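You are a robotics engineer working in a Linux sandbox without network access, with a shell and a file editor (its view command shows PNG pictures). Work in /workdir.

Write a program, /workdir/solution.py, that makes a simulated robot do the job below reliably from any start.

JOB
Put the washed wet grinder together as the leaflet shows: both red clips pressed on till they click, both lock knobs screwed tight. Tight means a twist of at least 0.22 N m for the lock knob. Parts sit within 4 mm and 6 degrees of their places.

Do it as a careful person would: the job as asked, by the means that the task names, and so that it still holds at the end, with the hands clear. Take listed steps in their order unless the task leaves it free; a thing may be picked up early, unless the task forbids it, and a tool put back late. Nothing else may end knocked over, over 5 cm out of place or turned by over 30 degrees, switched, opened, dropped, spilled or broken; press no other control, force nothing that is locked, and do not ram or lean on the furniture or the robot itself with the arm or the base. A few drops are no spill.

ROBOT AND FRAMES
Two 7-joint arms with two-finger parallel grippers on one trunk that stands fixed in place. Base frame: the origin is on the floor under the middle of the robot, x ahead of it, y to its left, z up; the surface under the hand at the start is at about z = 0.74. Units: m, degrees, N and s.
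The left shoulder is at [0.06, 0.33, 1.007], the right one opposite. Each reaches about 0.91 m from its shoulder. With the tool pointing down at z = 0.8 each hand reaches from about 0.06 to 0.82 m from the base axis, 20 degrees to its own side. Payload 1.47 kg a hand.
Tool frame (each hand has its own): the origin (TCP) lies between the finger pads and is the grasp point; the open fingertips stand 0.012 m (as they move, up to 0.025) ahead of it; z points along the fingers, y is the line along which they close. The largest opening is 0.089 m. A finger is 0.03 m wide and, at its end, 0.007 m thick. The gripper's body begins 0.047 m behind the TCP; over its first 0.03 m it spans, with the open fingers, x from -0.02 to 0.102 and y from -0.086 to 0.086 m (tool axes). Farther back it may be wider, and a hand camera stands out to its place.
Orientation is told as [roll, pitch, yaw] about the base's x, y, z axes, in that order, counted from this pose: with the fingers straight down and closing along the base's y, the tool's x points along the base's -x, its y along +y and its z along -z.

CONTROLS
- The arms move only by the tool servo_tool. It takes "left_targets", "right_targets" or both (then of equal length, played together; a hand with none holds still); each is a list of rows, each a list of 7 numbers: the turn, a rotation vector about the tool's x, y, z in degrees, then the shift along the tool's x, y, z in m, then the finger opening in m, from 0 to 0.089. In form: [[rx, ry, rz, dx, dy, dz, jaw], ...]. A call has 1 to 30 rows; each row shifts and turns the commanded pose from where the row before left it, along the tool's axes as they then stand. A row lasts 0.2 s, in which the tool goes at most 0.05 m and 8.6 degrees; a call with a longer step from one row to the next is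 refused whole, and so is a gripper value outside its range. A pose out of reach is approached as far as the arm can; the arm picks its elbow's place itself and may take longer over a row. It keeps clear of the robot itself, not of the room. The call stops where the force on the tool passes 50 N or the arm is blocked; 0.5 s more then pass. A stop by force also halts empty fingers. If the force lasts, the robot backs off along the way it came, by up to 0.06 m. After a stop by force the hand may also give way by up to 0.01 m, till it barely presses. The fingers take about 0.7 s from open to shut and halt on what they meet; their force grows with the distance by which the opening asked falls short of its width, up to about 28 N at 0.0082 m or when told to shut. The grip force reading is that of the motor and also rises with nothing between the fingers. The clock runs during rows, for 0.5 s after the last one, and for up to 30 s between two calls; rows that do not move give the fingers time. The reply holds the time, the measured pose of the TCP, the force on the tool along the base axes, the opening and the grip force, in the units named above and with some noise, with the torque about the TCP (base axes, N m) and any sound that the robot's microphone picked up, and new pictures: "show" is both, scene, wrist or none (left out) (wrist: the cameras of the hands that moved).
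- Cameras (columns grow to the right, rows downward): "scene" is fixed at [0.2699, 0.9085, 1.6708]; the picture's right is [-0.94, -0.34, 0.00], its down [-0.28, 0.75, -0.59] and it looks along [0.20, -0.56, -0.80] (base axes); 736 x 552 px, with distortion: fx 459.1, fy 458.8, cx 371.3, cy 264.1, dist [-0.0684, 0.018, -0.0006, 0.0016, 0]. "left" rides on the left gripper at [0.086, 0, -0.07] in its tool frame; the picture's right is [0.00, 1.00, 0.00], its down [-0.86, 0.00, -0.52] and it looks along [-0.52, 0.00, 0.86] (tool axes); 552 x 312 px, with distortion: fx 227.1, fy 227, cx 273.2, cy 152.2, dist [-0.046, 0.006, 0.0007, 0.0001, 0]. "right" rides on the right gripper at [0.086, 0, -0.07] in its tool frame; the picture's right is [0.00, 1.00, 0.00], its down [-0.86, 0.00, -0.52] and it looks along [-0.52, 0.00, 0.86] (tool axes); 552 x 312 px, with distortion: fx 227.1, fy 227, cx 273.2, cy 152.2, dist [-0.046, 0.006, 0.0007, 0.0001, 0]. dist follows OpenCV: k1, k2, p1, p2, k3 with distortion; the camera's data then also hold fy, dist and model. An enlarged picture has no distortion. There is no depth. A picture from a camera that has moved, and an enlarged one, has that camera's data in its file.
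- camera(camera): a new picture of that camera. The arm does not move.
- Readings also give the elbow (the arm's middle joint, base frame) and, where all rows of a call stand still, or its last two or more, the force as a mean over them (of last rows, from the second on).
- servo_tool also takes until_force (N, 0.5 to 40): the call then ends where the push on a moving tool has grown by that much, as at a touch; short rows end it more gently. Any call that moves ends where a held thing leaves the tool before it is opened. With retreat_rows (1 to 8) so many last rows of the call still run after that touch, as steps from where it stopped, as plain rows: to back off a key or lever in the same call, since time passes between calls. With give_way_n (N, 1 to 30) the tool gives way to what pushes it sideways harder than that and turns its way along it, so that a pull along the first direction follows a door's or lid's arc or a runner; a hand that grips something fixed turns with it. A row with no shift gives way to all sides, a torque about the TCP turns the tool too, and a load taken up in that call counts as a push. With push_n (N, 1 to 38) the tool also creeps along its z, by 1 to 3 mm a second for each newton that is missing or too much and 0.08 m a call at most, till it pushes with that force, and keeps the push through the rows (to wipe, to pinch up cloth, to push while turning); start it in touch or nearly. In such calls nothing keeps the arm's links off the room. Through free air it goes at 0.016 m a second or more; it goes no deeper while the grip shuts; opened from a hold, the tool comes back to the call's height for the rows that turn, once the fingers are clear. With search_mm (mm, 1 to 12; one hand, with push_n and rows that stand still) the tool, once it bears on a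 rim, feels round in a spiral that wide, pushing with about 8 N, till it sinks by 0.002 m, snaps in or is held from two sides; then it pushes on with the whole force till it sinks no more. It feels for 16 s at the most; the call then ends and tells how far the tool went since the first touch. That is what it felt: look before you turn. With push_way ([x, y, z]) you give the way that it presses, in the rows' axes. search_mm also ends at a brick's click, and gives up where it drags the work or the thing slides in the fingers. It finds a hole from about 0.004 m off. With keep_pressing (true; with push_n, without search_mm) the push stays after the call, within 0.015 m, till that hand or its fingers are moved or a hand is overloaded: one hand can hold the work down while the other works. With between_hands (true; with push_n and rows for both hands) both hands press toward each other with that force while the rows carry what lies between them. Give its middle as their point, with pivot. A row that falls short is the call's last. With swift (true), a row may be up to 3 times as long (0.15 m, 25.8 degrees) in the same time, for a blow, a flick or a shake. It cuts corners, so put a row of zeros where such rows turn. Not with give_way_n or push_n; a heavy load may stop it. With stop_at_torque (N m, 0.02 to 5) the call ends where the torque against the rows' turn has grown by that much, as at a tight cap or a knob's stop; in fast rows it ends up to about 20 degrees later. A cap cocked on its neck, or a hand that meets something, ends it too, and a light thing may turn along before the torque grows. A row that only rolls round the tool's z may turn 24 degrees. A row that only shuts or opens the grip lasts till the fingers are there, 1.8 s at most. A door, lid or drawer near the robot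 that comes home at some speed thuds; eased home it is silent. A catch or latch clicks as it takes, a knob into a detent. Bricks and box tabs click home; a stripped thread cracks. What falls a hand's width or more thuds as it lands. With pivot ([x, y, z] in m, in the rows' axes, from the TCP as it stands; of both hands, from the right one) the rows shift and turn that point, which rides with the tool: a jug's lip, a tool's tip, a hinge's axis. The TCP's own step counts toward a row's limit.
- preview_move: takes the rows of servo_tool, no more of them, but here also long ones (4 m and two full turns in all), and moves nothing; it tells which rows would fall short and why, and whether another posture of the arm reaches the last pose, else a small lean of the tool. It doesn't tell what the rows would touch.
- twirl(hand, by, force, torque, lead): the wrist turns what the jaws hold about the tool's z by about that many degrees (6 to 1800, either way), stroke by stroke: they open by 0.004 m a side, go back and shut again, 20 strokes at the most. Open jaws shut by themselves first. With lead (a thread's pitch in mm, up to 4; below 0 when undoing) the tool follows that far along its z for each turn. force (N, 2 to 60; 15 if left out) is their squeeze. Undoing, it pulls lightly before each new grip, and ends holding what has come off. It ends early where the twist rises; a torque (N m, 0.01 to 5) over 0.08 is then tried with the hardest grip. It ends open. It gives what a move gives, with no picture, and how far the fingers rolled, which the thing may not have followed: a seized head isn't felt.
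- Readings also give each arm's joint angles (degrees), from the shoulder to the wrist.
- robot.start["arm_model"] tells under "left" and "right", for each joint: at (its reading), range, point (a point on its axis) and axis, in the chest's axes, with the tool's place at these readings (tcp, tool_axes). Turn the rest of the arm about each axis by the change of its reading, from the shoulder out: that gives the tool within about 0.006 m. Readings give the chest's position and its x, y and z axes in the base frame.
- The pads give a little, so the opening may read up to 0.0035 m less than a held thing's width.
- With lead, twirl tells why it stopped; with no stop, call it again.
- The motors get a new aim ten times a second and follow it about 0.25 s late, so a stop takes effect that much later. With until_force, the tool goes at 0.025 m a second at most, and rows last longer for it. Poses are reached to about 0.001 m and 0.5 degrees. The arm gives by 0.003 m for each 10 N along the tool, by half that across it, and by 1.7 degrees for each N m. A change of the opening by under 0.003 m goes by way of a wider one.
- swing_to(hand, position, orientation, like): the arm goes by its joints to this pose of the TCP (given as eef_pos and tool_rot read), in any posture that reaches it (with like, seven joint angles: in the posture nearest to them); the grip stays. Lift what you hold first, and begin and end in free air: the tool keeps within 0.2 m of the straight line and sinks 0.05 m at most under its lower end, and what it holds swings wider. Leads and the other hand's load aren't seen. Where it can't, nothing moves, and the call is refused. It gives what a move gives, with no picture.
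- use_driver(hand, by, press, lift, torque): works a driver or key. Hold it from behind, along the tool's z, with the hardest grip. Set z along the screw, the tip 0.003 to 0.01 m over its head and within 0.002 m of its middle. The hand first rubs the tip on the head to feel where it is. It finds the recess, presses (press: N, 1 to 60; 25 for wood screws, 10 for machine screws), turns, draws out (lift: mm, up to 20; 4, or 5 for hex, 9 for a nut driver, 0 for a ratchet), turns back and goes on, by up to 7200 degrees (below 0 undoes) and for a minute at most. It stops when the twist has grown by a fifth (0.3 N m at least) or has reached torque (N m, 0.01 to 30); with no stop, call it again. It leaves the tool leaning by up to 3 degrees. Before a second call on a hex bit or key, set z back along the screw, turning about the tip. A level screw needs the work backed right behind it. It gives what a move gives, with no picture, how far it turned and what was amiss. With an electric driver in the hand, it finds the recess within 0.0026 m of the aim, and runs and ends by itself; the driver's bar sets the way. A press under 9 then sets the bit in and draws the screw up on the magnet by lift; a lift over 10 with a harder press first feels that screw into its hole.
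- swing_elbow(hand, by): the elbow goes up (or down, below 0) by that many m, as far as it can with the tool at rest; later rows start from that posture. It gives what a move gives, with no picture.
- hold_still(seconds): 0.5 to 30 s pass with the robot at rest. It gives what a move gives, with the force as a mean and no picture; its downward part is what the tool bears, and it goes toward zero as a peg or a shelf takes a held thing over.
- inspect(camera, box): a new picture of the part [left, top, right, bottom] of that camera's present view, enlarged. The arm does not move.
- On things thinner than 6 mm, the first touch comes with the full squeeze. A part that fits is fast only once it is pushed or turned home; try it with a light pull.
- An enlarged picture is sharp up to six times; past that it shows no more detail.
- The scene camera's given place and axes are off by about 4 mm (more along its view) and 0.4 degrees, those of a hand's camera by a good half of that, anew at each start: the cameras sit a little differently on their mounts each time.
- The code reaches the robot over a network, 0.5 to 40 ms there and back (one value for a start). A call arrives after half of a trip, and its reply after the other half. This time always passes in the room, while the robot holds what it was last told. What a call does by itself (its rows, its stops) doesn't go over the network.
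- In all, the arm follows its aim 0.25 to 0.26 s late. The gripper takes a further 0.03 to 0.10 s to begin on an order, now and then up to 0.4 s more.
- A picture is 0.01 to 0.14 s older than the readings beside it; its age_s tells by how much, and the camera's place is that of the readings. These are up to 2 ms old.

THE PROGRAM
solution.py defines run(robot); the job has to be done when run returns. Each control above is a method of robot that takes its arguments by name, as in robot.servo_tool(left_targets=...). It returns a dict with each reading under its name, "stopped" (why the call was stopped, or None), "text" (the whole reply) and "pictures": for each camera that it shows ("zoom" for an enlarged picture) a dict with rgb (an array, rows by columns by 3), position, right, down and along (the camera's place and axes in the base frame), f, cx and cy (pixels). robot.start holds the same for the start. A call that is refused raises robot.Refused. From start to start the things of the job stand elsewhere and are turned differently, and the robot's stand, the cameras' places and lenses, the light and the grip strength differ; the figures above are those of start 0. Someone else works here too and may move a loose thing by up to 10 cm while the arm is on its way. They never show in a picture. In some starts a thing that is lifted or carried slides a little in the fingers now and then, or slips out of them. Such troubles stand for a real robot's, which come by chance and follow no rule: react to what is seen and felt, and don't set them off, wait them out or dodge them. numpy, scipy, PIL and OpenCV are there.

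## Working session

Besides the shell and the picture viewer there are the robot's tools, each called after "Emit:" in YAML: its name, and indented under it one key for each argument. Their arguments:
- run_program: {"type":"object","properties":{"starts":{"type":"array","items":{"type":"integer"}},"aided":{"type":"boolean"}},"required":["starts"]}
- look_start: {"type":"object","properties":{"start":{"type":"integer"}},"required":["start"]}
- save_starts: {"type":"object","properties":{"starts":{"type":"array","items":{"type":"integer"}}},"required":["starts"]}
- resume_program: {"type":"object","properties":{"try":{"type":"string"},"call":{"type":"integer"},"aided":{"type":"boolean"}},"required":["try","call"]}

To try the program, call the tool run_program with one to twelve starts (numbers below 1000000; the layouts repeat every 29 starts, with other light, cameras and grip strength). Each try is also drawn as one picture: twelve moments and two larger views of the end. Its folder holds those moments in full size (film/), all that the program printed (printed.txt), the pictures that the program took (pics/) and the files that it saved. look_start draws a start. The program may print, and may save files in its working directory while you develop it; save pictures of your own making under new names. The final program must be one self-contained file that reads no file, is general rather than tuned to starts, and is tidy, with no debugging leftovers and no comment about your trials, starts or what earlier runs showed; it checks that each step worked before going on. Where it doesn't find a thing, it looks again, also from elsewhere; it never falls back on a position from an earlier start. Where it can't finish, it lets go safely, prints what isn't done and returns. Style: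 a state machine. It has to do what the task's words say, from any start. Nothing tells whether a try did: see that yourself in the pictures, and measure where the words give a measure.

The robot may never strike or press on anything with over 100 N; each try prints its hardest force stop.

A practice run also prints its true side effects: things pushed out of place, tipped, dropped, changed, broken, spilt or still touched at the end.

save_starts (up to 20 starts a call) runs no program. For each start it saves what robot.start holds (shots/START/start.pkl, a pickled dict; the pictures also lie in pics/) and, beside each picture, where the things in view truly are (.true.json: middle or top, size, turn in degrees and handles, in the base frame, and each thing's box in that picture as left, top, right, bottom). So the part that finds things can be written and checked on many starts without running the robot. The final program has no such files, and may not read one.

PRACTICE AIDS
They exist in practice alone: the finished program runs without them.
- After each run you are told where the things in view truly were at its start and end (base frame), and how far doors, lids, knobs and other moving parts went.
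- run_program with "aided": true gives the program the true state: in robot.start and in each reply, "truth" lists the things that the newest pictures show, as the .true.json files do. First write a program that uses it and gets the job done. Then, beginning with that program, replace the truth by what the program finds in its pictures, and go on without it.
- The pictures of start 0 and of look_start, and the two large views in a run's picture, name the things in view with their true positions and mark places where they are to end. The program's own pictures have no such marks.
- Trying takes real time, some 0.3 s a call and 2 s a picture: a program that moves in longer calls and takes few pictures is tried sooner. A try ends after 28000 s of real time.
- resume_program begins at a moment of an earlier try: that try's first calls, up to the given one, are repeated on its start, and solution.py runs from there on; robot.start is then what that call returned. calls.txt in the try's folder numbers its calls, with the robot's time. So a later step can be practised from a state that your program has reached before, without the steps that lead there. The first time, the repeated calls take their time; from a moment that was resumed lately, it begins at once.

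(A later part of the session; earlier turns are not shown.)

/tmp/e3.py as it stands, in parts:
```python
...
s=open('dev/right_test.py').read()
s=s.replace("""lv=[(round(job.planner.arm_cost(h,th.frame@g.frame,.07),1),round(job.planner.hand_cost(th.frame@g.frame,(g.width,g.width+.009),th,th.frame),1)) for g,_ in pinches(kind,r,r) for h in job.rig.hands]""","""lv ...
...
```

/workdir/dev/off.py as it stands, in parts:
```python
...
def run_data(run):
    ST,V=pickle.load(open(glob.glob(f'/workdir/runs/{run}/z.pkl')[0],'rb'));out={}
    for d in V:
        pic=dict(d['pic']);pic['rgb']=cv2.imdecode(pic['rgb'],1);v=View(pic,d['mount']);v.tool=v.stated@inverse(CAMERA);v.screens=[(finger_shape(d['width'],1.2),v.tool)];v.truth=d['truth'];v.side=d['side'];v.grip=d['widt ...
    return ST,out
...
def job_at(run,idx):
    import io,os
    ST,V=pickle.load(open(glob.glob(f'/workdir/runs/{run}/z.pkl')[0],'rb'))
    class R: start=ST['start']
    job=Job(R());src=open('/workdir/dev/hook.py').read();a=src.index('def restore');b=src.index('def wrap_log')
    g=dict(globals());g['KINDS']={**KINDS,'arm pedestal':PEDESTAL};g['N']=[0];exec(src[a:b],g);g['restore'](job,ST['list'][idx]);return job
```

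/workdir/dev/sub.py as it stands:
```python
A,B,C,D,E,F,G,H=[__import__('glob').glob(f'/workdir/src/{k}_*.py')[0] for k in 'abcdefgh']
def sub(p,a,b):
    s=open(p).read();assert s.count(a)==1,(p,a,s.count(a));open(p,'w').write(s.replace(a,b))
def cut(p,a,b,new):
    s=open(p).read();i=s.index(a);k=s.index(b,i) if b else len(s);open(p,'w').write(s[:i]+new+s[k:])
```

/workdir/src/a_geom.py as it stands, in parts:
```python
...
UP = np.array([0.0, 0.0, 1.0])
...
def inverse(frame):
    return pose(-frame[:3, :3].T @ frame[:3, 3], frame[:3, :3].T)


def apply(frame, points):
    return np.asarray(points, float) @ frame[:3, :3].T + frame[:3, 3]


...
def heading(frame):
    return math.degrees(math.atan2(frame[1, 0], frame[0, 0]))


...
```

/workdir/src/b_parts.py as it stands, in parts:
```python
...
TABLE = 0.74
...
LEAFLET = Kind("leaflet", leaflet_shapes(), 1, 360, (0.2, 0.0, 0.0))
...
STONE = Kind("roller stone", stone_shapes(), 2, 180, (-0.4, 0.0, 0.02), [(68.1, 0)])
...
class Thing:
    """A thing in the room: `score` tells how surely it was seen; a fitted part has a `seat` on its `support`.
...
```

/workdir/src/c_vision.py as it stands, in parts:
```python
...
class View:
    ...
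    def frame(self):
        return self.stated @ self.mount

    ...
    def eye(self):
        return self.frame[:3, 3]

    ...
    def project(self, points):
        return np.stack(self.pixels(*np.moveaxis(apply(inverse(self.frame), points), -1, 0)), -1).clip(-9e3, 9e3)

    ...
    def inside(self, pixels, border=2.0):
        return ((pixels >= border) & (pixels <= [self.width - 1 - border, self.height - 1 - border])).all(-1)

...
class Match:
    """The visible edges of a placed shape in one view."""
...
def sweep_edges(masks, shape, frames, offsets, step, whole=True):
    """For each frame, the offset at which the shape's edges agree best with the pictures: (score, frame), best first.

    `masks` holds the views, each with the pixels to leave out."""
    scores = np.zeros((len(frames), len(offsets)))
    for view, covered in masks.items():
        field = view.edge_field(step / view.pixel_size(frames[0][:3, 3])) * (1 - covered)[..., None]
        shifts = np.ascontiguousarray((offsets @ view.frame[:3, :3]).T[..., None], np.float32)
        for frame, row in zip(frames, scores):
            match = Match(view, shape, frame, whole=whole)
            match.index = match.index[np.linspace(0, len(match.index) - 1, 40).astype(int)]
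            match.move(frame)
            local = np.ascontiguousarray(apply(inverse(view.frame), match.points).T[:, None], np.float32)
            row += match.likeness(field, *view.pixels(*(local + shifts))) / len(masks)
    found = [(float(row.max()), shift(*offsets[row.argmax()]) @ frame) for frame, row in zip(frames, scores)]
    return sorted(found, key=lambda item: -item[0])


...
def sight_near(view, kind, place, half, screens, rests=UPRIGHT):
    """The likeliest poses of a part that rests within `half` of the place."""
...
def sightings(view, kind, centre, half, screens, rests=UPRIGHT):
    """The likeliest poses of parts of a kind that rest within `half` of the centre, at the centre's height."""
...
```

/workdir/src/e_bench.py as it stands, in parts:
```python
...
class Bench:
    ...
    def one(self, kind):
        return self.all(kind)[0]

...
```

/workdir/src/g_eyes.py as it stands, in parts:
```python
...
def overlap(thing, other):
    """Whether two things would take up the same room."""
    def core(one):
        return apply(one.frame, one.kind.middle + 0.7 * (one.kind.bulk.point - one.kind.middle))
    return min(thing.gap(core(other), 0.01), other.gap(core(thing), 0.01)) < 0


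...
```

```bash
cd /workdir && cat src/f_steps.py src/h_job.py src/z_main.py
```

```text
# ---------------------------------------------------------------- the leaflet's steps

class Seat:
    """The place of one part, as a pose in the frame of its `support`.

    The part slides on over the last `entry` mm, of which the last `thread` mm are screwed."""

    def __init__(self, kind, support, frame, entry, thread=0):
        self.kind, self.support, self.frame, self.entry, self.thread = kind, support, frame, entry * MM, thread * MM


def on_both_sides(kind, frame, entry):
    return [Seat(kind, CRADLE, turn("z", angle) @ frame, entry) for angle in (0, 180)]


SEATS = (
    Seat(COUPLER, BASE, at(0, 0, 85), 13),
    Seat(DRUM, BASE, at(0, 0, 87), 8),
    Seat(BUSH, DRUM, at(0, 0, 27), 42),
    Seat(CRADLE, DRUM, at(0, 0, 33), 31),
    *on_both_sides(STONE, at(49, 0, -6), 44),
    *on_both_sides(CLIP, at(79.25, 0, 53), 9),
    *on_both_sides(WIPER, at(0, 60, 7.4), 27),
    Seat(LID, DRUM, at(0, 0, 103), 48),
    Seat(ARM, BASE, at(0, 0, TOWER_TOP), 26),
    Seat(KNOB, BASE, at(STUD_X, -STUD_Y, 235), 13, 8),
    Seat(KNOB, BASE, at(STUD_X, STUD_Y, 235), 13, 8),
)


# ---------------------------------------------------------------- the job

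LOOKOUTS = ((0.32, 0.2), (0.32, 0.6), (0.64, 0.6), (0.64, 0.15), (0.64, -0.15), (0.32, -0.22))
CLOSER_LOOKOUTS = tuple(itertools.product((0.28, 0.5, 0.72), (-0.32, -0.05, 0.2, 0.45, 0.72)))
PROBES = np.array([(0, 0, 0), (-1, 0, 0), (1, 0, 0), (0, 1, 0), (0, -1, 0), (-2, 0, 0), (2, 0, 0)]) * MM
PATIENCE = 45
SEATED = 2 * MM
TIGHT = 0.31
LEAD = 1.25


class Job:
    """The state machine: each state is a method that returns the next one.

    `move` is the move in hand; it ends in `seat`, at `spot` on that seat's support, or else on the worktop."""

    def __init__(self, robot):
        self.rig = Rig(robot)
        self.bench = Bench(self.rig)
        self.eyes = Eyes(self.bench)
        self.planner = Planner(self.bench)
        self.move = self.seat = self.spot = self.suspect = None
        self.views = []
        self.effort = self.searches = self.tries = 0

    @property
    def open_seats(self):
        return [seat for seat in SEATS if all(thing.seat is not seat for thing in self.bench.things)]

    def run(self):
        state = self.survey
        while state:
            state = self.attempt(state)

    def attempt(self, state):
        try:
            return state()
        except (Setback, ValueError, IndexError, cv2.error) as setback:
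            print(f"{state.__name__}: {setback}")
            self.effort += 2
            return self.recover if self.effort <= PATIENCE else self.give_up

    # finding the parts

    def survey(self):
        self.eyes.find_leaflet()
        for place in LOOKOUTS:
            hand = self.eyes.look_out(np.r_[place, TABLE], 0.45, (180, 90, 270))
            if hand:
                view = hand.picture()
                self.eyes.place_leaflet(view)
                self.eyes.scan(hand, view)
        return self.search if self.bench.missing() else self.calibrate

    def search(self):
        """Look again, first at the place where something went amiss, then from other places, till nothing is missing."""
        spins = np.roll([180, 90, 270, 30], self.searches)
        self.searches += 1
        places = list(CLOSER_LOOKOUTS)
        doubtful = self.eyes.dropped or next((thing for thing in self.bench.loose() if thing.score <= CLEAR), None)
        if self.suspect is None and doubtful:
            self.suspect = doubtful.middle[:2]
        if self.suspect is not None:
            places = [self.suspect] + sorted(places, key=lambda place: np.linalg.norm(self.suspect - place))
        self.suspect = None
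        for count, place in enumerate(places):
            hand = self.eyes.look_out(np.r_[place, TABLE], 0.38, spins)
            if hand:
                view = hand.picture()
                if not count:
                    self.eyes.recheck(hand, view)
                self.eyes.scan(hand, view)
                if not self.bench.missing():
                    return self.choose
        self.eyes.mirages = []
        return self.choose

    def calibrate(self):
        for hand in self.rig.hands:
            if not hand.calibrated:
                self.eyes.calibrate(hand)
        if not any(hand.calibrated for hand in self.rig.hands):
            self.bench.things.remove(self.bench.one(BASE))
            raise Setback("the base couldn't be measured")
        self.eyes.refit()
        self.bench.note_places()
        return self.choose

    def examine(self):
        """See how a part lies that may have fallen; it may even have dropped into its seat."""
        thing = next(thing for thing in self.bench.loose(self.open_seats[0].kind) if thing.upset)
        thing.upset, views = False, self.eyes.view_round(thing)
        if views and not self.eyes.tell_rest(thing, views):
            self.forget(thing)
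            return self.search
        for seat in self.open_seats:
            if seat.kind is thing.kind and seat.kind not in (CLIP, KNOB):
                place = self.place_in(seat, thing.frame)
                if sits(seat.kind, thing.frame, place):
                    self.note_fitted(thing, seat, place, thing.frame)
        return self.choose

    def review(self):
        """A part didn't go on: see whether the machine is still as it was."""
        self.bench.one(BASE).upset, views = False, self.eyes.view_machine()
        if views:
            self.eyes.find_machine(views)
        return self.choose

    def choose(self):
        """Plan the next move: a fallen part is stood up, an upright one goes to its seat."""
        self.move = self.seat = None
        self.effort += 1
        if not self.open_seats:
            return self.finish
        if self.effort > PATIENCE:
            return self.give_up
        kind = self.open_seats[0].kind
        loose = self.bench.loose(kind)
        if not loose or not self.bench.all(BASE):
            raise Setback(f"the {(BASE if loose else kind).name} wasn't found")
        if not any(hand.calibrated for hand in self.rig.hands):
            return self.calibrate
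        if self.bench.one(BASE).upset:
            return self.review
        if any(thing.upset for thing in loose):
            return self.examine
        fallen = [thing for thing in loose if lean(thing.frame) > FALLEN]
        first = (fallen or loose)[0]
        self.move = (self.planner.righting(first) if fallen else self.way_to_seat(loose)) or self.planner.clearing(first)
        if self.move is None:
            self.suspect = first.middle[:2]
            raise Setback(f"no way was found to grip the {kind.name}")
        self.move.thing.frame, self.tries = self.move.origin, 0
        return self.approach

    def way_to_seat(self, loose):
        """The move that takes one of the parts to a seat or, where that is hard, to a spot from which it is easier."""
        seats = [seat for seat in self.open_seats if seat.kind is loose[0].kind]
        support = self.bench.one(seats[0].support).frame
        fitters = {hand: cost for hand, cost in zip(self.rig.hands, (0.0, 1.5)) if hand.calibrated}
        targets = [frame for seat in seats for frame in alike(seat.kind, support @ seat.frame)]
        move = direct = cheapest(self.planner.fitting(fitters, thing, seats[0], targets) for thing in loose)
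        if direct is None or direct.cost > DEAR:
            move = cheapest([direct] + [self.planner.staging(fitters, thing, seats[0], targets) for thing in loose])
        if move and move is direct:
            self.spot = inverse(support) @ move.target
            self.seat = min(seats, key=lambda seat: distance(seat.frame, self.spot))
        return move

    # taking a part

    def approach(self):
        """Come over the part in two stages, measuring it at each."""
        move, hand, thing = self.move, self.move.hand, self.move.thing
        clear = move.grip.depth + 0.012
        self.bench.make_way(hand)
        hand.set_jaw(min(hand.jaw, move.opening))
        if not self.bench.travel(hand, hand.above(thing.frame @ move.grip.frame, clear + 0.06)):
            raise Setback(f"there is no way to the {thing.kind.name}")
        hand.set_jaw(move.opening)
        for nearer in (False, True):
            if nearer:
                hand.go([raised(thing.frame @ move.grip.frame, clear)], 0.005, until_force=7)
                hand.wait()
            if not self.eyes.relocate(hand, thing):
                self.forget(thing)
                return self.search
            if distance(thing.frame, move.origin) > 0.006 or angle_between(thing.frame, move.origin) > 8:
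                return self.choose
        return self.take

    def take(self):
        move, hand, thing = self.move, self.move.hand, self.move.thing
        goal = thing.frame @ move.grip.frame
        self.eyes.all_upright = False
        hand.go([raised(goal, hand.tool[2, 3] - goal[2, 3] - 0.003), goal], 0.004, until_force=7)
        hand.set_jaw(0)
        if not self.holds():
            raise Setback(f"the fingers missed the {thing.kind.name}")
        self.eyes.measure_grip(hand, thing, move.grip)
        hand.load, move.origin = thing, thing.frame
        if not self.bench.missing():
            self.eyes.dropped, self.eyes.mirages = None, []
        return self.lift

    def lift(self):
        hand, thing = self.move.hand, self.move.thing
        if thing.kind is DRUM:
            hand.go([self.holding(tipped(thing.frame, angle)) for angle in np.linspace(0, HANGING, 18)[1:]], 0.008, 2.5)
        hand.go([raised(hand.command, 0.025)], 0.008)
        return self.carry

    def holds(self):
        """Whether the fingers stand as far apart as the part is wide; a fallen one may turn between them."""
        width = self.move.grip.width
        under, over = (2 * width / 3, 0.006) if lean(self.move.origin) > FALLEN else (0.0045, 0.003)
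        return width - under < self.move.hand.width < width + over

    def check_hold(self):
        if not self.holds():
            raise Setback(f"the {self.move.thing.kind.name} is no longer in the fingers")

    def holding(self, frame):
        """The tool's pose at which the held part is at that pose."""
        return frame @ inverse(self.move.thing.in_hand)

    @property
    def landing(self):
        """The tool's pose at which the held part comes to rest."""
        target = self.move.target
        return self.holding(tipped(on_foot(target), HANGING) if self.move.thing.kind is DRUM else target)

    @property
    def entry(self):
        return self.seat.entry if self.seat else 0.0

    @property
    def shortfall(self):
        """How far the held part is above the place that it can be pushed to."""
        return self.move.hand.tool[2, 3] - self.landing[2, 3] - (self.seat.thread if self.seat else 0.0)

    # putting it in place

    def carry(self):
        """Take the part over its place, stopping where the camera can still see the seat under it."""
        hand = self.move.hand
        if not any(self.bench.travel(hand, hand.above(self.landing, self.entry + HOVER + more)) for more in (0.045, 0.0)):
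            raise Setback(f"there is no way to carry the {hand.load.kind.name}")
        self.check_hold()
        if not self.seat and hand.load.kind is not DRUM:
            return self.set_down
        self.eyes.measure_slide(hand)
        if self.seat:
            self.views = self.eyes.view_support(hand, self.bench.one(self.seat.support), self.move.target)
        hand.go([hand.above(self.landing, self.entry + HOVER)], 0.005, until_force=7)
        return self.align

    def set_down(self):
        """Lower the part till it meets the worktop."""
        hand = self.move.hand
        if not hand.feel([raised(self.landing, HOVER)], 0.005, 6):
            hand.feel([raised(self.landing, -0.013)], 0.003, 6)
        return self.release

    def align(self):
        """Measure the part and its support with the same camera, so that the camera's errors cancel."""
        move, hand = self.move, self.move.hand
        self.eyes.measure_slide(hand)
        if self.seat:
            support = self.bench.one(self.seat.support)
            self.views = self.views + self.eyes.view_support(hand, support, move.target)
            move.target = self.eyes.measure_support(hand, support, self.views) @ self.spot
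        self.views = []
        self.check_hold()
        return self.insert

    def insert(self):
        """Lower the part till it touches; each further try aims a little to another side."""
        hand, self.rig.sounds = self.move.hand, []
        goal = shift(*apply(turn("z", heading(self.landing)), PROBES[self.tries])) @ self.landing
        for rise in (0.014, 0.009, 0.004):
            hand.go([raised(goal, self.entry + rise)], 0.005, until_force=7)
        if not hand.feel([raised(goal, -0.013)], 0.002, 4 if hand.load.kind is DRUM else 6) and not self.clicked():
            raise Setback(f"the {hand.load.kind.name} met nothing at its place")
        hand.wait()
        return self.settle

    def settle(self):
        """Go on by the kind of part, and by how far down it has got."""
        kind = self.move.thing.kind
        self.check_hold()
        if kind is DRUM:
            return self.roll_down
        if kind is CLIP:
            return self.click
        if self.shortfall > SEATED:
            return self.ease
        return self.screw if kind is KNOB else self.release

    def ease(self):
        """The part has stopped short: see whether it slid in the fingers, else let it find its way in under a push."""
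        hand = self.move.hand
        for options in ({}, {"give_way_n": 2}, {"search_mm": 4}):
            if options:
                hand.press_down(8, 10, **options)
            self.eyes.measure_slide(hand)
            if self.shortfall <= SEATED:
                return self.settle
        return self.retry

    def retry(self):
        """Lift the part off, to measure and try again."""
        hand = self.move.hand
        if self.tries + 1 == len(PROBES):
            raise Setback(f"the {hand.load.kind.name} doesn't go on")
        self.tries += 1
        hand.go([raised(hand.tool, max(0.0, self.entry - self.shortfall) + 0.012)], 0.005, until_force=15)
        return self.carry

    def roll_down(self):
        hand, target = self.move.hand, self.move.target
        if self.shortfall > 0.005:
            raise Setback("the drum met something above its place")
        last = 3.2 if on_foot(target) is not target else 0.0
        hand.go([self.holding(tipped(on_foot(target), angle)) for angle in np.linspace(HANGING, last, 18)], 0.006, 2)
        hand.go([self.holding(target)], 0.003, 1)
        return self.release

    def click(self):
        """Press the clip on till it is heard to take."""
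        hand = self.move.hand
        if not self.clicked():
            hand.feel([raised(hand.tool, -0.008)], 0.001, 9)
        return self.release if self.clicked() else self.retry

    def clicked(self):
        return self.move.thing.kind is CLIP and any("snap" in sound or "click" in sound for sound in self.rig.sounds)

    def screw(self):
        """Turn the knob down its stud till it is tight on the lock arm."""
        hand = self.move.hand
        tight = any("rose to the torque" in hand.use("twirl", by=1800, force=15, torque=TIGHT, lead=LEAD)["text"]
                    for _ in range(6))
        if tight and self.shortfall + self.seat.thread < 0.005:
            hand.jaw = hand.width
            return self.release
        for _ in range(3):
            hand.use("twirl", by=-900, force=15, lead=-LEAD)
        hand.set_jaw(0)
        return self.retry

    def release(self):
        move, hand, thing = self.move, self.move.hand, self.move.thing
        thing.frame = nearest_alike(thing.kind, hand.tool @ thing.in_hand, move.target)
        hand.set_jaw(move.grip.width + RELEASE)
        hand.load = None
        self.withdraw(hand, move.grip.depth + 0.01)
        return self.verify if self.seat else self.check_spot

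    def withdraw(self, hand, clear):
        """Lift the hand off the part, and on to where the camera has it all in view."""
        start = hand.tool
        if hand.follow([raised(start, clear)], 0.005, until_force=10) not in (None, SHORT):
            raise Setback("the hand is caught")
        hand.follow([hand.above(start, clear + 0.03)], 0.02)

    def check_spot(self):
        """See how a part stands that has been put down on the worktop."""
        move, thing = self.move, self.move.thing
        thing.frame, thing.upset = move.target, lean(move.origin) > FALLEN
        if thing.upset or self.eyes.relocate(move.hand, thing):
            return self.choose
        self.forget(thing)
        return self.search

    def verify(self):
        """See that the part is in its seat. If it sits askew it is examined; if it doesn't show, it is looked for."""
        move, hand, thing, kind = self.move, self.move.hand, self.move.thing, self.seat.kind
        place = self.place_in(self.seat, move.target)
        seen = self.eyes.measure_fitted(hand, thing, place)
        for spin in (180, 90, 270):
            if not sits(kind, seen, place) and self.eyes.look_from(hand, thing.middle, 0.2, spin):
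                again = self.eyes.measure_fitted(hand, thing, place)
                seen = seen if again is None else again
        if seen is not None and not sits(kind, seen, place):
            thing.frame, thing.upset = seen, True
            self.planner.failed.append((hand, move.origin @ move.grip.frame))
            return self.choose
        self.note_fitted(thing, self.seat, place, seen)
        return self.search if seen is None else self.choose

    def place_in(self, seat, like):
        """The pose of a part in the seat, turned most nearly as `like`."""
        support = self.bench.one(seat.support).frame
        return nearest_alike(seat.kind, support @ seat.frame, like if seat.kind.period else support)

    def note_fitted(self, thing, seat, place, seen):
        twist = heading(inverse(place) @ seen) if seat.kind is CRADLE and seen is not None else 0.0
        thing.frame, thing.score = place @ turn("z", twist), CLEAR if seen is None else 1.0
        thing.support, thing.seat = self.bench.one(seat.support), seat
        self.planner.failed, self.effort = [], 0

    # when something goes wrong

    def forget(self, thing):
        self.bench.things.remove(thing)
        self.suspect, dropped = thing.middle[:2], self.eyes.dropped
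        if dropped and dropped.kind is thing.kind and thing.sighting:
            self.suspect = dropped.middle[:2]
            self.eyes.mirages.append(thing)

    def recover(self):
        """Get clear and look again. What is still held is put back or, where that has failed too, put down."""
        move = self.move
        if move is None:
            return self.search
        hand, thing = move.hand, move.thing
        self.planner.failed.append((hand, move.origin @ move.grip.frame))
        hand.wait(3)
        if hand.load and self.holds() and move.target is not move.origin:
            hand.follow([raised(hand.tool, 0.03)], 0.005, until_force=15)
            self.bench.one(BASE).upset = bool(self.seat)
            move.target, self.seat, self.tries = move.origin, None, 0
            return self.carry
        self.move, self.suspect, thing.upset = None, thing.middle[:2], len(thing.kind.rests) > 1
        after = self.note_drop(hand, move) if hand.load else self.search
        self.let_go(hand, move)
        return after

    def note_drop(self, hand, move):
        """A part that fell over its seat is looked for there first; gives the state to go on with."""
        thing = move.thing
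        thing.frame = hand.tool @ thing.in_hand
        self.bench.things.remove(thing)
        self.eyes.dropped, self.eyes.mirages, self.suspect = thing, [], thing.middle[:2]
        if not self.seat or np.linalg.norm((thing.frame - move.target)[:2, 3]) > 0.04:
            return self.search
        supposed = Thing(thing.kind, raised(move.target, self.entry / 2), 0.0)
        supposed.upset = True
        self.bench.things.append(supposed)
        return self.examine

    def let_go(self, hand, move):
        """Lower whatever is in the fingers till it rests, open them and lift them clear."""
        if hand.load and hand.width > 1.5 * MM:
            hand.follow([raised(hand.tool, TABLE - hand.tool[2, 3])], 0.004, until_force=6)
        hand.load = None
        hand.set_jaw(max(hand.jaw, move.grip.width + RELEASE))
        self.withdraw(hand, move.grip.depth + 0.01)

    def give_up(self):
        if self.move:
            with contextlib.suppress(Setback):
                self.let_go(self.move.hand, self.move)
        return self.finish

    def finish(self):
        for hand in self.rig.hands:
            with contextlib.suppress(Setback):
                self.bench.travel(hand, hand.park)
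        undone = [seat.kind.name for seat in self.open_seats]
        unseen = [thing.kind.name for thing in self.bench.things if thing.seat and thing.score <= CLEAR]
        print("Not done: " + ", ".join(undone) if undone else "The grinder is put together.")
        if unseen:
            print("Felt to go home but not seen there: " + ", ".join(unseen))
        return None


def sits(kind, frame, place):
    """Whether a part seen at `frame` is in its place; the cradle is free to turn on its bush.

    A clip has clicked and a knob has come tight by now, so it is enough that they show."""
    if frame is None or kind in (CLIP, KNOB):
        return frame is not None
    off = inverse(place) @ nearest_alike(kind, frame, place)
    x, y, z = apply(off, kind.middle) - kind.middle
    slant = math.degrees(math.asin(abs(off[2, 0]))) if kind is STONE else lean(off)
    return math.hypot(x, y) < 0.0055 and abs(z) < 0.0035 and slant < 6 and abs(heading(off)) < (20 if kind is CRADLE else 8)


def run(robot):
    Job(robot).run()
```

```bash
cd /workdir && export OMP_NUM_THREADS=1 OPENBLAS_NUM_THREADS=1 && python - <<'E'
exec(open('dev/sub.py').read())
sub(C,"""            match = Match(view, shape, frame, whole=whole)
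            match.index =""","""            match = Match(view, shape, frame, whole=whole)
            if not len(match.index):
                continue
            match.index =""")
E
python dev/build.py --final; grep -n "LEAFLET" -B1 -A6 src/b_parts.py | sed -n 1,60p; grep -n "class Match" -A75 src/c_vision.py; grep -n "def silhouette" -A22 src/c_vision.py; grep -n "==" runs/034_start11/log.txt | tail -40
```

```text
169-BASE = Kind("grinder base", base_shapes(), 1, 360, (0.5, 0.0, 0.0))
170:LEAFLET = Kind("leaflet", leaflet_shapes(), 1, 360, (0.2, 0.0, 0.0))
171-COUPLER = Kind("black coupler", coupler_shapes(), 1, 90, (-0.65, 0.0, 0.04), [(90, 0), (180, 0)])
172-DRUM = Kind("grinder drum", drum_shapes(), 1, 0, (-0.65, 0.0, 0.0))
173-BUSH = Kind("white bush", bush_shapes(), 1, 0, (0.25, 0.0, 0.0), [(90, 0)])
174-CRADLE = Kind("roller cradle", cradle_shapes(), 1, 180, (-0.45, -0.38, 0.45))
175-STONE = Kind("roller stone", stone_shapes(), 2, 180, (-0.4, 0.0, 0.02), [(68.1, 0)])
176-CLIP = Kind("red clip", clip_shapes(), 2, 180, (-0.4, 0.92, 0.0), [(90, 0), (90, 90), (180, 0)])
114:class Match:
115-    """The visible edges of a placed shape in one view."""
116-
117-    def __init__(self, view, shape, frame, screens=(), whole=False):
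118-        self.view, self.shape = view, shape
119-        self.index = index = shape.seen_edges(apply(inverse(frame), view.eye))
120-        if not whole:
121-            points = apply(frame, shape.point[index])
122-            keep = view.inside(view.project(points), 4)
123-            self.index = index[keep][~view.screened(points[keep], screens)]
124-        self.share = len(self.index) / max(len(index), 1)
125-        self.move(frame)
126-
127-    def move(self, frame):
128-        self.points = apply(frame, self.shape.point[self.index])
129-        self.pixels = self.view.project(self.points)
130-        ahead = self.points + 0.2 * MM * self.shape.tangent[self.index] @ frame[:3, :3].T
131-        along = unit(self.view.project(ahead) - self.pixels)
132-        self.normals = np.c_[-along[:, 1], along[:, 0]]
133-        self.grain = self.view.pixel_size(self.points.mean(0) if len(self.index) else frame[:3, 3])
134-
135-    def equations(self, reach):
136-        """For each sample: the offset to the picture's edge, its weight, and how it follows a shift of the point."""
137-        reach = max(1.2, reach / self.grain)
138-        offset, strength = self.view.edge_offsets(self.pixels, self.normals, self.shape.contrast[self.index], reach)
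139-        weight = np.clip((strength - 0.6) / 2.0, 0, 1) / (1 + (offset / (0.7 * reach)) ** 2) ** 2
140-        gradient = np.stack([((self.view.project(self.points + step) - self.pixels) * self.normals).sum(1)
141-                             for step in np.eye(3) * 1e-5], 1) / 1e-5
142-        return offset, weight / (0.7 ** 2 + (0.35 * MM / self.grain) ** 2), gradient
143-
144-    def likeness(self, field, columns, rows):
145-        """How well the picture's edges run like the shape's, for each row of places of the samples."""
146-        x, y = self.normals.T
147-        seen = cv2.remap(field, columns.astype(np.float32, copy=False), rows.astype(np.float32, copy=False),
148-                         cv2.INTER_LINEAR)
149-        return seen.reshape(len(seen), -1) @ np.float32([x * x - y * y, 2 * x * y]).T.ravel() / len(x)
150-
151-    def quality(self, blur=0.5 * MM):
152-        if len(self.index) < 8:
153-            return 0.0
154-        return float(self.likeness(self.view.edge_field(blur / self.grain), *self.pixels.T[:, None])[0])
155-
156-
157-def agreement(kind, frame, views, screens):
158-    """How well the views bear out that a part stands at this pose, from 0 to 1."""
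159-    matches = [Match(view, kind.look, frame, screens) for view in views]
160-    return float(np.median([match.quality() for match in matches if len(match.index) >= 8] or [0.0]))
161-
162-
163-def evidence(kind, frame, views, screens, blur=0.5 * MM):
164-    """Like agreement, but a pose that accounts for more edges counts for more."""
165-    matches = [Match(view, kind.look, frame, screens) for view in views]
166-    return sum(len(match.index) * (match.quality(blur) - 0.25) for match in matches)
167-
168-
169-def spread(x, y, z, about_x, about_y, about_z):
170-    """How unsure a pose is: mm along and degrees about three axes."""
171-    return np.r_[np.array([x, y, z]) * MM, np.radians([about_x, about_y, about_z])] + 1e-7
172-
173-
174-def fit(shape, start, views, unsure, reach, screens=(), about=None, mount_unsure=None):
175-    """Move a shape from `start` till its edges lie on the pictures'; `unsure` is told in the frame `about`.
176-
177-    With `mount_unsure`, the camera's mount is corrected along the way."""
178-    about = pose(start[:3, 3]) if about is None else about
179-    prior = 1 / np.r_[unsure, spread(0, 0, 0, 0, 0, 0) if mount_unsure is None else mount_unsure] ** 2
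180-    mount, mount_start = views[0].mount, views[0].mount.copy()
181-    state, frame = np.zeros(12), start
182-    for count, width in enumerate(np.r_[np.geomspace(reach, 0.35 * MM, 8), 0.35 * MM]):
183-        if count % 3 == 0:
184-            matches = [match for view in views if len((match := Match(view, shape, frame, screens)).index) > 3]
185-        normal, pull = np.diag(prior), -prior * state
186-        for match in matches:
187-            match.move(frame)
188-            offset, weight, gradient = match.equations(width)
189-            rows = np.hstack([sign * np.c_[gradient @ at[:3, :3], cross(match.points - at[:3, 3], gradient) @ at[:3, :3]]
62:    def silhouette(self, placed, level=TABLE):
63-        """The pixels that (shape, frame) pairs cover with those solids that stand higher than the level."""
64-        mask = np.zeros((self.height, self.width), np.uint8)
65-        for shape, frame in placed:
66-            for corners in shape.corners:
67-                points = self.ahead(apply(frame, corners))
68-                if len(points) > 2 and points[:, 2].max() > level + 3 * MM:
69-                    hull = cv2.convexHull(np.round(8 * self.project(points)).astype(np.int32))
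70-                    cv2.fillConvexPoly(mask, hull, 1, shift=3)
71-        return mask
72-
73-    def image(self, blur):
74-        if blur not in self.smoothed:
75-            self.smoothed[blur] = cv2.GaussianBlur(self.rgb.astype(np.float32), (0, 0), blur)
76-        return self.smoothed[blur]
77-
78-    def edge_field(self, scale):
79-        """The edges' directions (as doubled angles), spread over about `scale` pixels."""
80-        scale = 2 ** max(0, round(math.log2(scale)))
81-        if scale not in self.fields:
82-            image = np.log(self.image(0.5 * scale) + 20)
83-            across, down = (cv2.Sobel(image, cv2.CV_32F, *order) * scale / 8 for order in ((1, 0), (0, 1)))
84-            field = np.dstack([(across ** 2 - down ** 2).mean(2), (2 * across * down).mean(2)])
1036:== recover #96 n814 real 1543 cpu 252
1037:== search #97 n814 real 1543 cpu 252
1137:== choose #98 n902 real 1744 cpu 289
1139:== recover #99 n902 real 1744 cpu 289
1140:== search #100 n902 real 1744 cpu 289
1238:== choose #101 n988 real 1940 cpu 328
1240:== recover #102 n988 real 1940 cpu 328
1241:== search #103 n988 real 1940 cpu 328
1347:== choose #104 n1081 real 2140 cpu 369
1348:== examine #105 n1081 real 2140 cpu 369
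1356:== search #106 n1087 real 2151 cpu 370
1449:== choose #107 n1168 real 2323 cpu 408
1451:== recover #108 n1168 real 2323 cpu 408
1452:== search #109 n1168 real 2323 cpu 408
1514:== recover #110 n1193 real 2368 cpu 418
1515:== search #111 n1193 real 2368 cpu 418
1617:== choose #112 n1283 real 2539 cpu 459
1619:== give_up #113 n1283 real 2539 cpu 459
1621:== choose #114 n1283 real 2539 cpu 459
1622:== examine #115 n1283 real 2539 cpu 459
1642:== choose #116 n1307 real 2576 cpu 463
1644:== approach #117 n1307 real 2577 cpu 464
1652:== take #118 n1314 real 2589 cpu 464
1657:== lift #119 n1318 real 2595 cpu 464
1659:== carry #120 n1319 real 2597 cpu 464
1664:== recover #121 n1321 real 2602 cpu 464
1669:== search #122 n1325 real 2607 cpu 464
1691:== choose #123 n1335 real 2623 cpu 468
1692:== examine #124 n1335 real 2623 cpu 468
1709:== choose #125 n1353 real 2659 cpu 476
1711:== approach #126 n1353 real 2660 cpu 477
1726:== take #127 n1367 real 2683 cpu 477
1731:== lift #128 n1371 real 2687 cpu 477
1733:== carry #129 n1372 real 2689 cpu 477
1739:== align #130 n1379 real 2703 cpu 477
1744:== insert #131 n1384 real 2707 cpu 478
1751:== settle #132 n1389 real 2719 cpu 478
1752:== click #133 n1389 real 2719 cpu 478
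1754:== release #134 n1389 real 2719 cpu 478
1759:== verify #135 n1392 real 2723 cpu 478
```

```bash
cd /workdir && export OMP_NUM_THREADS=1 OPENBLAS_NUM_THREADS=1 && grep -n "def leaflet_shapes" -A12 src/b_parts.py; grep -n "def screened" -A22 src/c_vision.py; grep -n "^SEEN\|^CLEAR\|^SURE\|^NEAREST" src/*.py; cat > /tmp/s11.py <<'E'
exec(open('/workdir/dev/off.py').read())
ST,V=run_data('034_start11');job=job_at('034_start11',97)
b=job.bench
L=b.one(LEAFLET);print('leaflet',L.frame[:3,3],heading(L.frame),L.score)
p=np.array([0.694,0.068,TABLE]);print('stone in leaflet frame',apply(inverse(L.frame),p))
screens=b.screens()
ims=[]
for n,v in V.items():
    if 480<n<900 and v.width==552 and v.inside(v.project(p+0.028*UP),10):
        tr=[t for t in (v.truth or []) if t['name'].startswith('roller stone') and abs(t['centre'][0]-0.694)<0.02]
        along=v.frame[:3,2];centre=v.eye+along*(TABLE-v.eye[2])/along[2]
        g=sightings(v,STONE,centre,0.42,screens,STONE.rests)
        near=sight_near(v,STONE,p,0.016,screens,STONE.rests)
        print(n,v.eye.round(2),bool(tr),[(apply(s.frame,STONE.middle)[:2].round(3).tolist(),round(s.score,2)) for s in g[:3]],'| near',[(round(s.score,2),round(s.quality,2),round(s.share,2),round(s.misfit,1),overlap(Thing(STONE,s.frame),L)) for s in near[:1]])
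        if tr: print('    ',tr[0]['centre'],tr[0].get('yaw'))
E
timeout 500 python /tmp/s11.py
```

```text
48:def leaflet_shapes():
49-    look = Shape(10).box(-210, 210, 0, 0.5, 0, 297, frame=shift(z=5 * MM) @ turn("x", -29.5))
50-    return look, Shape(10).loft([(rectangle(-216, 216, -8, 200), 0), (rectangle(-216, 216, 130, 165), 272)])
51-
52-
53-def coupler_shapes():
54-    look = Shape(2).loft([(circle(28), 0), (circle(28), 11.7), (circle(25), 16)])
55-    return look.mark(square(7.4), 16, 1).mark(square(7.4), 0, facing=-1), Shape(6).prism(disc(28), 0, 16)
56-
57-
58-def drum_shapes():
59-    look, bulk = Shape(7), Shape(10)
60-    look.mark(circle(99, count=96), 110, 1).mark(circle(102, count=96), 110, -1)
54:    def screened(self, points, screens=()):
55-        """Which points are hidden by the fingers or by other things."""
56-        hidden = np.zeros(len(points), bool)
57-        for shape, frame in itertools.chain(self.screens, screens):
58-            back = inverse(frame)
59-            hidden |= shape.hides(apply(back, points), apply(back, self.eye))
60-        return hidden
61-
62-    def silhouette(self, placed, level=TABLE):
63-        """The pixels that (shape, frame) pairs cover with those solids that stand higher than the level."""
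64-        mask = np.zeros((self.height, self.width), np.uint8)
65-        for shape, frame in placed:
66-            for corners in shape.corners:
67-                points = self.ahead(apply(frame, corners))
68-                if len(points) > 2 and points[:, 2].max() > level + 3 * MM:
69-                    hull = cv2.convexHull(np.round(8 * self.project(points)).astype(np.int32))
70-                    cv2.fillConvexPoly(mask, hull, 1, shift=3)
71-        return mask
72-
73-    def image(self, blur):
74-        if blur not in self.smoothed:
75-            self.smoothed[blur] = cv2.GaussianBlur(self.rgb.astype(np.float32), (0, 0), blur)
76-        return self.smoothed[blur]
src/b_parts.py:187:SEEN, CLEAR, SURE = 0.3, 0.37, 0.5
src/c_vision.py:5:NEAREST = 0.16
leaflet [0.66867402 0.16248357 0.74      ] -86.24901814865468 1.0
stone in leaflet frame [ 0.09593799  0.01909059 -0.        ]
481 [ 0.62 -0.1   1.11] True [([0.22, -0.336], np.float64(0.35)), ([0.22, -0.291], np.float64(0.29)), ([0.455, -0.362], np.float64(0.25))] | near []
     [0.694, 0.068, 0.768] 124.0
494 [ 0.72 -0.05  1.12] True [([0.642, 0.319], np.float64(0.42)), ([0.698, -0.101], np.float64(0.3)), ([0.722, -0.227], np.float64(0.27))] | near [(np.float64(0.32), 0.47, 0.49, 0.4, True)]
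     [0.694, 0.068, 0.768] 124.0
500 [0.41 0.22 1.11] True [([0.374, -0.014], np.float64(0.28)), ([0.49, 0.547], np.float64(0.24))] | near []
     [0.694, 0.068, 0.768] 124.0
512 [ 0.5  -0.32  1.12] True [([0.511, -0.038], np.float64(0.37)), ([0.634, -0.131], np.float64(0.3)), ([0.469, -0.517], np.float64(0.29))] | near []
     [0.694, 0.068, 0.768] 124.0
517 [0.72 0.19 1.12] True [] | near [(np.float64(0.16), 0.25, 0.63, 0.3, True)]
     [0.694, 0.068, 0.768] 124.0
522 [ 0.72 -0.32  1.12] True [([0.728, -0.276], np.float64(0.35)), ([0.702, -0.119], np.float64(0.29)), ([0.804, -0.523], np.float64(0.22))] | near [(np.float64(0.32), 0.52, 0.4, 1.4, True)]
     [0.694, 0.068, 0.768] 124.0
544 [0.51 0.45 1.12] True [([0.495, 0.55], np.float64(0.21)), ([0.351, 0.751], np.float64(0.16))] | near []
     [0.694, 0.068, 0.768] 124.0
548 [0.72 0.45 1.12] True [([0.508, 0.543], np.float64(0.25)), ([0.635, 0.052], np.float64(0.2)), ([0.64, 0.082], np.float64(0.18))] | near [(np.float64(0.54), 0.73, 0.41, 1.4, True)]
     [0.694, 0.068, 0.768] 124.0
569 [0.26 0.08 0.93] True [([0.505, -0.018], np.float64(0.6)), ([0.413, 0.014], np.float64(-0.07))] | near []
     [0.694, 0.068, 0.768] 124.0
578 [ 0.41 -0.23  1.06] True [([0.506, -0.032], np.float64(0.37)), ([0.64, -0.126], np.float64(0.23)), ([0.181, 0.162], np.float64(0.14))] | near []
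     [0.694, 0.068, 0.768] 124.0
584 [ 0.6  -0.21  1.06] True [([0.508, -0.021], np.float64(0.52)), ([0.641, -0.126], np.float64(0.31)), ([0.691, -0.11], np.float64(0.26))] | near []
     [0.694, 0.068, 0.768] 124.0
589 [0.31 0.16 1.07] True [([0.516, 0.534], np.float64(0.26))] | near []
     [0.694, 0.068, 0.768] 124.0
593 [0.53 0.14 1.07] True [] | near [(np.float64(0.21), 0.21, 0.89, 1.3, True)]
     [0.694, 0.068, 0.768] 124.0
603 [ 0.25 -0.24  1.06] True [([0.211, -0.175], np.float64(0.37)), ([0.498, -0.022], np.float64(0.35)), ([0.2, -0.219], np.float64(0.27))] | near []
     [0.694, 0.068, 0.768] 124.0
609 [ 0.33 -0.42  1.06] True [([0.676, -0.501], np.float64(0.26)), ([0.651, -0.14], np.float64(0.24)), ([0.428, -0.385], np.float64(0.21))] | near []
     [0.694, 0.068, 0.768] 124.0
613 [ 0.55 -0.42  1.06] True [([0.509, -0.028], np.float64(0.37)), ([0.794, -0.507], np.float64(0.35)), ([0.716, -0.281], np.float64(0.25))] | near []
     [0.694, 0.068, 0.768] 124.0
619 [0.08 0.21 1.07] True [([0.186, -0.178], np.float64(0.4)), ([0.17, -0.13], np.float64(0.34)), ([0.37, -0.052], np.float64(0.3))] | near []
     [0.694, 0.068, 0.768] 124.0
732 [0.69 0.15 1.07] True [([0.725, -0.219], np.float64(0.28)), ([0.229, -0.264], np.float64(0.22)), ([0.227, -0.334], np.float64(0.1))] | near [(np.float64(0.18), 0.26, 0.64, 0.7, True)]
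     [0.694, 0.068, 0.768] 124.0
740 [0.25 0.03 1.01] True [([0.438, -0.002], np.float64(0.16)), ([0.384, 0.088], np.float64(-0.02)), ([0.384, 0.088], np.float64(-0.02))] | near []
     [0.694, 0.068, 0.768] 124.0
746 [ 0.6  -0.21  1.06] True [([0.641, -0.126], np.float64(0.31)), ([0.68, -0.111], np.float64(0.27)), ([0.441, -0.005], np.float64(0.2))] | near []
     [0.694, 0.068, 0.768] 124.0
751 [0.56 0.39 1.06] True [([0.215, -0.182], np.float64(0.2)), ([0.218, 0.388], np.float64(0.15)), ([0.221, 0.207], np.float64(0.14))] | near []
     [0.694, 0.068, 0.768] 124.0
755 [0.68 0.41 1.05] True [([0.769, 0.416], np.float64(0.28)), ([0.774, 0.417], np.float64(0.27)), ([0.753, 0.413], np.float64(0.27))] | near [(np.float64(0.46), 0.68, 0.45, 2.0, True)]
     [0.694, 0.068, 0.768] 124.0
760 [0.13 0.07 1.06] True [([0.157, -0.13], np.float64(0.39)), ([0.425, 0.009], np.float64(0.32)), ([0.217, -0.18], np.float64(0.29))] | near []
     [0.694, 0.068, 0.768] 124.0
791 [0.45 0.64 1.06] True [([0.193, 0.457], np.float64(0.19)), ([0.557, 0.36], np.float64(0.13)), ([0.437, 0.368], np.float64(0.1))] | near []
     [0.694, 0.068, 0.768] 124.0
795 [0.6  0.63 1.06] True [([0.649, 0.296], np.float64(0.29)), ([0.649, 0.296], np.float64(0.29)), ([0.65, 0.287], np.float64(0.28))] | near [(np.float64(0.46), 0.72, 0.37, 1.9, True)]
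     [0.694, 0.068, 0.768] 124.0
820 [ 0.46 -0.18  1.06] True [([0.627, -0.124], np.float64(0.27)), ([0.396, -0.06], np.float64(0.26)), ([0.427, -0.011], np.float64(0.26))] | near []
     [0.694, 0.068, 0.768] 124.0
829 [ 0.6  -0.22  1.06] True [([0.641, -0.127], np.float64(0.32)), ([0.685, -0.112], np.float64(0.28)), ([0.22, -0.121], np.float64(0.14))] | near []
     [0.694, 0.068, 0.768] 124.0
834 [ 0.72 -0.26  1.05] True [([0.698, -0.115], np.float64(0.28)), ([0.657, -0.133], np.float64(0.26)), ([0.648, 0.295], np.float64(0.24))] | near [(np.float64(0.46), 0.62, 0.49, 1.3, True)]
     [0.694, 0.068, 0.768] 124.0
842 [0.28 0.06 1.02] True [([0.507, 0.527], np.float64(0.18))] | near []
     [0.694, 0.068, 0.768] 124.0
846 [0.68 0.41 1.06] True [([0.784, 0.42], np.float64(0.28)), ([0.784, 0.42], np.float64(0.24)), ([0.783, 0.42], np.float64(0.18))] | near [(np.float64(0.52), 0.73, 0.44, 1.8, True)]
     [0.694, 0.068, 0.768] 124.0
868 [0.18 0.03 1.07] True [([0.437, -0.004], np.float64(0.26)), ([0.5, 0.531], np.float64(0.25)), ([0.389, 0.271], np.float64(-0.0))] | near []
     [0.694, 0.068, 0.768] 124.0
```

```bash
cd /workdir && export OMP_NUM_THREADS=1 OPENBLAS_NUM_THREADS=1 && cat dev/plan_test.py | head -50; (timeout 280 python dev/plan_test.py 0,1,2,3,4,5,6,7,8,9,10 > /tmp/p0a.txt 2>&1 & timeout 280 python dev/plan_test.py 11,12,13,14,15,16,17,18,19,20,21 > /tmp/p0b.txt 2>&1; wait); cat /tmp/p0a.txt /tmp/p0b.txt | cut -c1-260
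```

```text
exec(open('/workdir/dev/off.py').read())
for n in map(int,sys.argv[1].split(',')):
    if n<15: V,things,log=load(n);job=Job(Fake(n));bench=job.bench;bench.things+=things;bench.note_places()
    else:
        L=pickle.load(open(f'/workdir/runs/030_start{n}/z.pkl','rb'))[0]['list'];job=job_at(f'030_start{n}',[S['state'] for S in L].index('calibrate')+1);bench=job.bench
    for h in job.rig.hands: h.calibrated=True
    out=[];T0=time.time()
    while job.open_seats:
        seat=job.open_seats[0]
        try: job.effort=0;job.choose()
        except Setback as e: out.append(f'{seat.kind.name} FAIL');break
        mv=job.move;th=mv.thing;th.frame=mv.target
        out.append(f"{seat.kind.name.split()[1]} {'' if job.seat else 'RELAY '}{mv.hand.side[0]} {mv.cost:.1f}"+(f' p{180-lean(mv.grip.frame):.0f}' if lean(mv.grip.frame)<179 else ''))
        if job.seat:
            th.seat=job.seat;th.support=bench.one(seat.support)
            if not th.kind.period: th.frame=th.support.frame@job.seat.frame
    print(n,round(time.time()-T0),'s:',' | '.join(out),flush=True)
0 13 s: coupler l 1.8 | drum l 0.7 | bush l 5.0 | cradle l 0.2 | stone r 4.0 | stone RELAY r 5.1 | stone l 2.5 | clip l 3.9 p12 | clip RELAY r 8.1 p12 | clip l 3.0 p12 | wiper l 1.5 | wiper l 2.8 | lid l 0.3 | arm r 1.5 | knob l 0.6 | knob r 2.5
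1 17 s: coupler r 3.3 | drum l 0.5 | bush r 5.9 p12 | cradle l 0.0 | stone l 2.6 | stone RELAY r 5.1 | stone l 2.5 | clip r 7.8 p24 | clip RELAY l 8.5 p24 | clip r 3.7 | wiper l 1.6 | wiper l 1.6 | lid l 0.3 | arm r 1.6 | knob r 2.3 | knob RELAY l 5.5 p12 | kn
2 14 s: coupler l 3.5 | drum l 0.7 | bush l 3.6 | cradle l 0.8 p12 | stone r 4.0 | stone RELAY l 6.9 p12 | stone l 2.5 | clip l 2.0 | clip l 5.2 p24 | wiper l 1.6 | wiper RELAY l 4.3 | wiper l 1.8 | lid l 0.3 | arm r 1.8 | knob r 2.1 | knob r 2.1
3 15 s: coupler l 1.9 | drum l 0.6 | bush l 3.6 | cradle l 0.0 | stone RELAY r 5.0 | stone l 2.5 | stone RELAY r 5.4 | stone l 2.7 | clip l 2.0 | clip RELAY r 5.2 | clip l 2.0 | wiper l 1.6 | wiper l 1.7 | lid l 0.3 | arm r 3.2 p24 | knob r 2.1 | knob r 3.6
4 10 s: coupler l 3.4 | drum l 0.5 | bush l 6.4 p24 | cradle l 0.8 p12 | stone l 3.5 | stone r 4.3 | clip l 2.0 | clip l 3.0 | wiper l 1.6 | wiper l 1.7 | lid l 0.3 | arm r 1.8 | knob l 1.7 | knob r 2.1
5 15 s: coupler r 3.2 | drum l 0.6 | bush l 5.1 | cradle l 0.1 | stone r 4.3 | stone RELAY r 7.0 p12 | stone l 2.5 | clip l 4.5 p24 | clip RELAY r 6.5 | clip l 2.9 p12 | wiper l 1.5 | wiper l 2.5 | lid l 0.3 | arm r 1.6 | knob r 2.2 | knob r 2.2
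6 14 s: coupler l 2.3 | drum l 0.7 | bush l 5.6 p12 | cradle l 0.0 | stone RELAY r 5.0 | stone l 2.5 | stone RELAY r 5.2 | stone l 2.7 | clip l 2.1 | clip l 2.5 | wiper l 1.6 | wiper l 2.7 | lid l 1.7 p12 | arm r 2.4 p12 | knob r 2.2 | knob r 4.4
7 21 s: coupler RELAY r 12.9 p44 | coupler l 2.5 | drum l 0.4 | bush l 9.4 p24 | cradle l 0.0 | stone r 5.8 | stone RELAY r 5.4 | stone l 2.6 | clip r 3.8 | clip l 6.5 p24 | wiper l 1.6 | wiper RELAY l 7.8 | wiper l 5.1 p12 | lid l 0.3 | arm l 0.0 | knob l 0.7
8 20 s: coupler l 1.8 | drum l 0.5 | bush l 4.6 | cradle l 0.0 | stone RELAY r 5.1 | stone l 2.6 | stone RELAY r 9.4 p49 | stone l 2.7 | clip l 2.7 | clip RELAY r 5.4 | clip l 2.0 | wiper l 1.6 | wiper l 4.3 p12 | lid l 1.1 p12 | arm r 4.4 p34 | knob RELAY r 3
9 16 s: coupler l 3.9 | drum l 0.5 | bush r 5.9 p12 | cradle l 0.0 | stone r 4.2 | stone RELAY l 6.0 | stone l 2.5 | clip l 2.7 | clip RELAY r 7.4 p24 | clip l 2.0 | wiper l 1.6 | wiper l 1.7 | lid l 0.3 | arm l 0.1 | knob r 2.1 | knob RELAY l 6.4 p24 | knob r
10 11 s: coupler r 3.6 | drum l 0.5 | bush r 6.4 p12 | cradle l 0.0 | stone l 2.5 | stone r 4.0 | clip l 4.6 p12 | clip l 7.9 p24 | wiper l 1.5 | wiper l 1.7 | lid l 0.3 | arm r 1.6 | knob r 2.1 | knob RELAY l 6.3 p24 | knob r 2.1
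11 13 s: coupler l 2.7 | drum l 0.5 | bush l 3.9 | cradle l 0.8 p12 | stone r 4.7 | stone RELAY l 6.9 p12 | stone l 2.5 | clip l 2.0 | clip l 7.3 p24 | wiper l 1.7 | wiper l 1.7 | lid l 1.1 p12 | arm r 1.8 | knob l 0.6 | knob r 2.1
12 15 s: coupler l 2.4 | drum l 0.5 | bush l 5.1 | cradle l 0.0 | stone r 4.6 | stone RELAY r 8.4 p27 | stone l 2.5 | clip l 2.8 | clip r 7.4 p12 | wiper l 1.6 | wiper l 1.7 | lid l 0.4 | arm r 1.9 | knob r 2.1 | knob RELAY r 5.0 p12 | knob l 0.6
13 16 s: coupler l 2.5 p12 | drum l 2.0 | bush l 3.7 | cradle l 0.0 | stone RELAY r 5.1 | stone l 2.5 | stone RELAY r 5.1 | stone l 2.6 | clip l 2.5 | clip l 3.0 p12 | wiper l 1.6 | wiper l 1.9 | lid l 2.6 p34 | arm l 2.0 p24 | knob RELAY r 3.1 | knob l 0.6 | 
14 20 s: coupler l 2.5 p12 | drum l 0.8 | bush l 3.8 | cradle l 0.0 | stone RELAY r 5.0 | stone l 2.5 | stone RELAY r 7.0 p27 | stone l 2.7 | clip l 2.1 | clip RELAY r 7.0 p12 | clip l 2.0 | wiper l 1.6 | wiper l 5.6 p12 | lid l 1.1 p12 | arm r 2.5 p12 | knob 
15 12 s: coupler r 3.3 | drum l 0.6 | bush l 3.7 | cradle l 0.8 p12 | stone l 2.8 | stone r 4.3 | clip r 3.6 | clip RELAY r 6.1 | clip l 2.8 p12 | wiper l 1.6 | wiper l 1.7 | lid l 0.3 | arm r 1.5 | knob r 2.1 | knob r 3.3
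16 11 s: coupler r 5.9 p12 | drum l 0.5 | bush l 4.1 | cradle l 0.0 | stone r 5.5 | stone RELAY r 6.3 p24 | stone l 2.6 | clip l 2.0 | clip r 4.2 | wiper l 1.5 | wiper l 1.8 | lid l 0.3 | arm r 1.6 | knob r 2.1 | knob r 2.1
17 16 s: coupler r 3.2 | drum l 0.6 | bush l 3.6 | cradle l 0.9 p12 | stone r 4.1 | stone l 4.6 | clip l 2.5 | clip RELAY r 7.0 p12 | clip l 2.0 | wiper l 1.6 | wiper l 1.7 | lid l 0.3 | arm r 1.5 | knob r 2.1 | knob r 3.5
18 14 s: coupler r 3.2 | drum l 1.6 | bush r 9.1 p24 | cradle l 0.8 p12 | stone l 2.6 | stone r 6.2 | clip l 2.0 | clip l 2.5 | wiper l 1.7 | wiper l 1.7 | lid l 0.3 | arm r 1.5 | knob r 2.1 | knob r 4.0
19 16 s: coupler l 3.5 | drum l 0.6 | bush l 4.7 | cradle l 0.0 | stone r 4.1 | stone RELAY r 5.1 | stone l 2.5 | clip l 4.5 p24 | clip RELAY r 7.8 p24 | clip l 2.9 p12 | wiper l 1.6 | wiper l 1.8 | lid l 0.3 | arm l 0.9 p12 | knob r 2.1 | knob RELAY l 5.7 p12
20 13 s: coupler r 3.2 | drum l 0.5 | bush l 3.6 | cradle r 1.5 | stone r 4.1 | stone r 5.5 | clip l 2.0 | clip l 4.7 p12 | wiper l 1.6 | wiper l 1.6 | lid l 0.3 | arm r 1.5 | knob r 2.1 | knob r 3.5
21 20 s: coupler l 2.9 | drum l 0.5 | bush RELAY r 9.8 p12 | bush l 3.7 | cradle l 1.0 p12 | stone l 3.9 | stone RELAY l 6.2 p24 | stone l 2.7 | clip l 2.0 | clip l 2.1 | wiper l 1.5 | wiper l 2.4 | lid l 0.3 | arm r 1.5 | knob r 2.1 | knob r 2.1
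```

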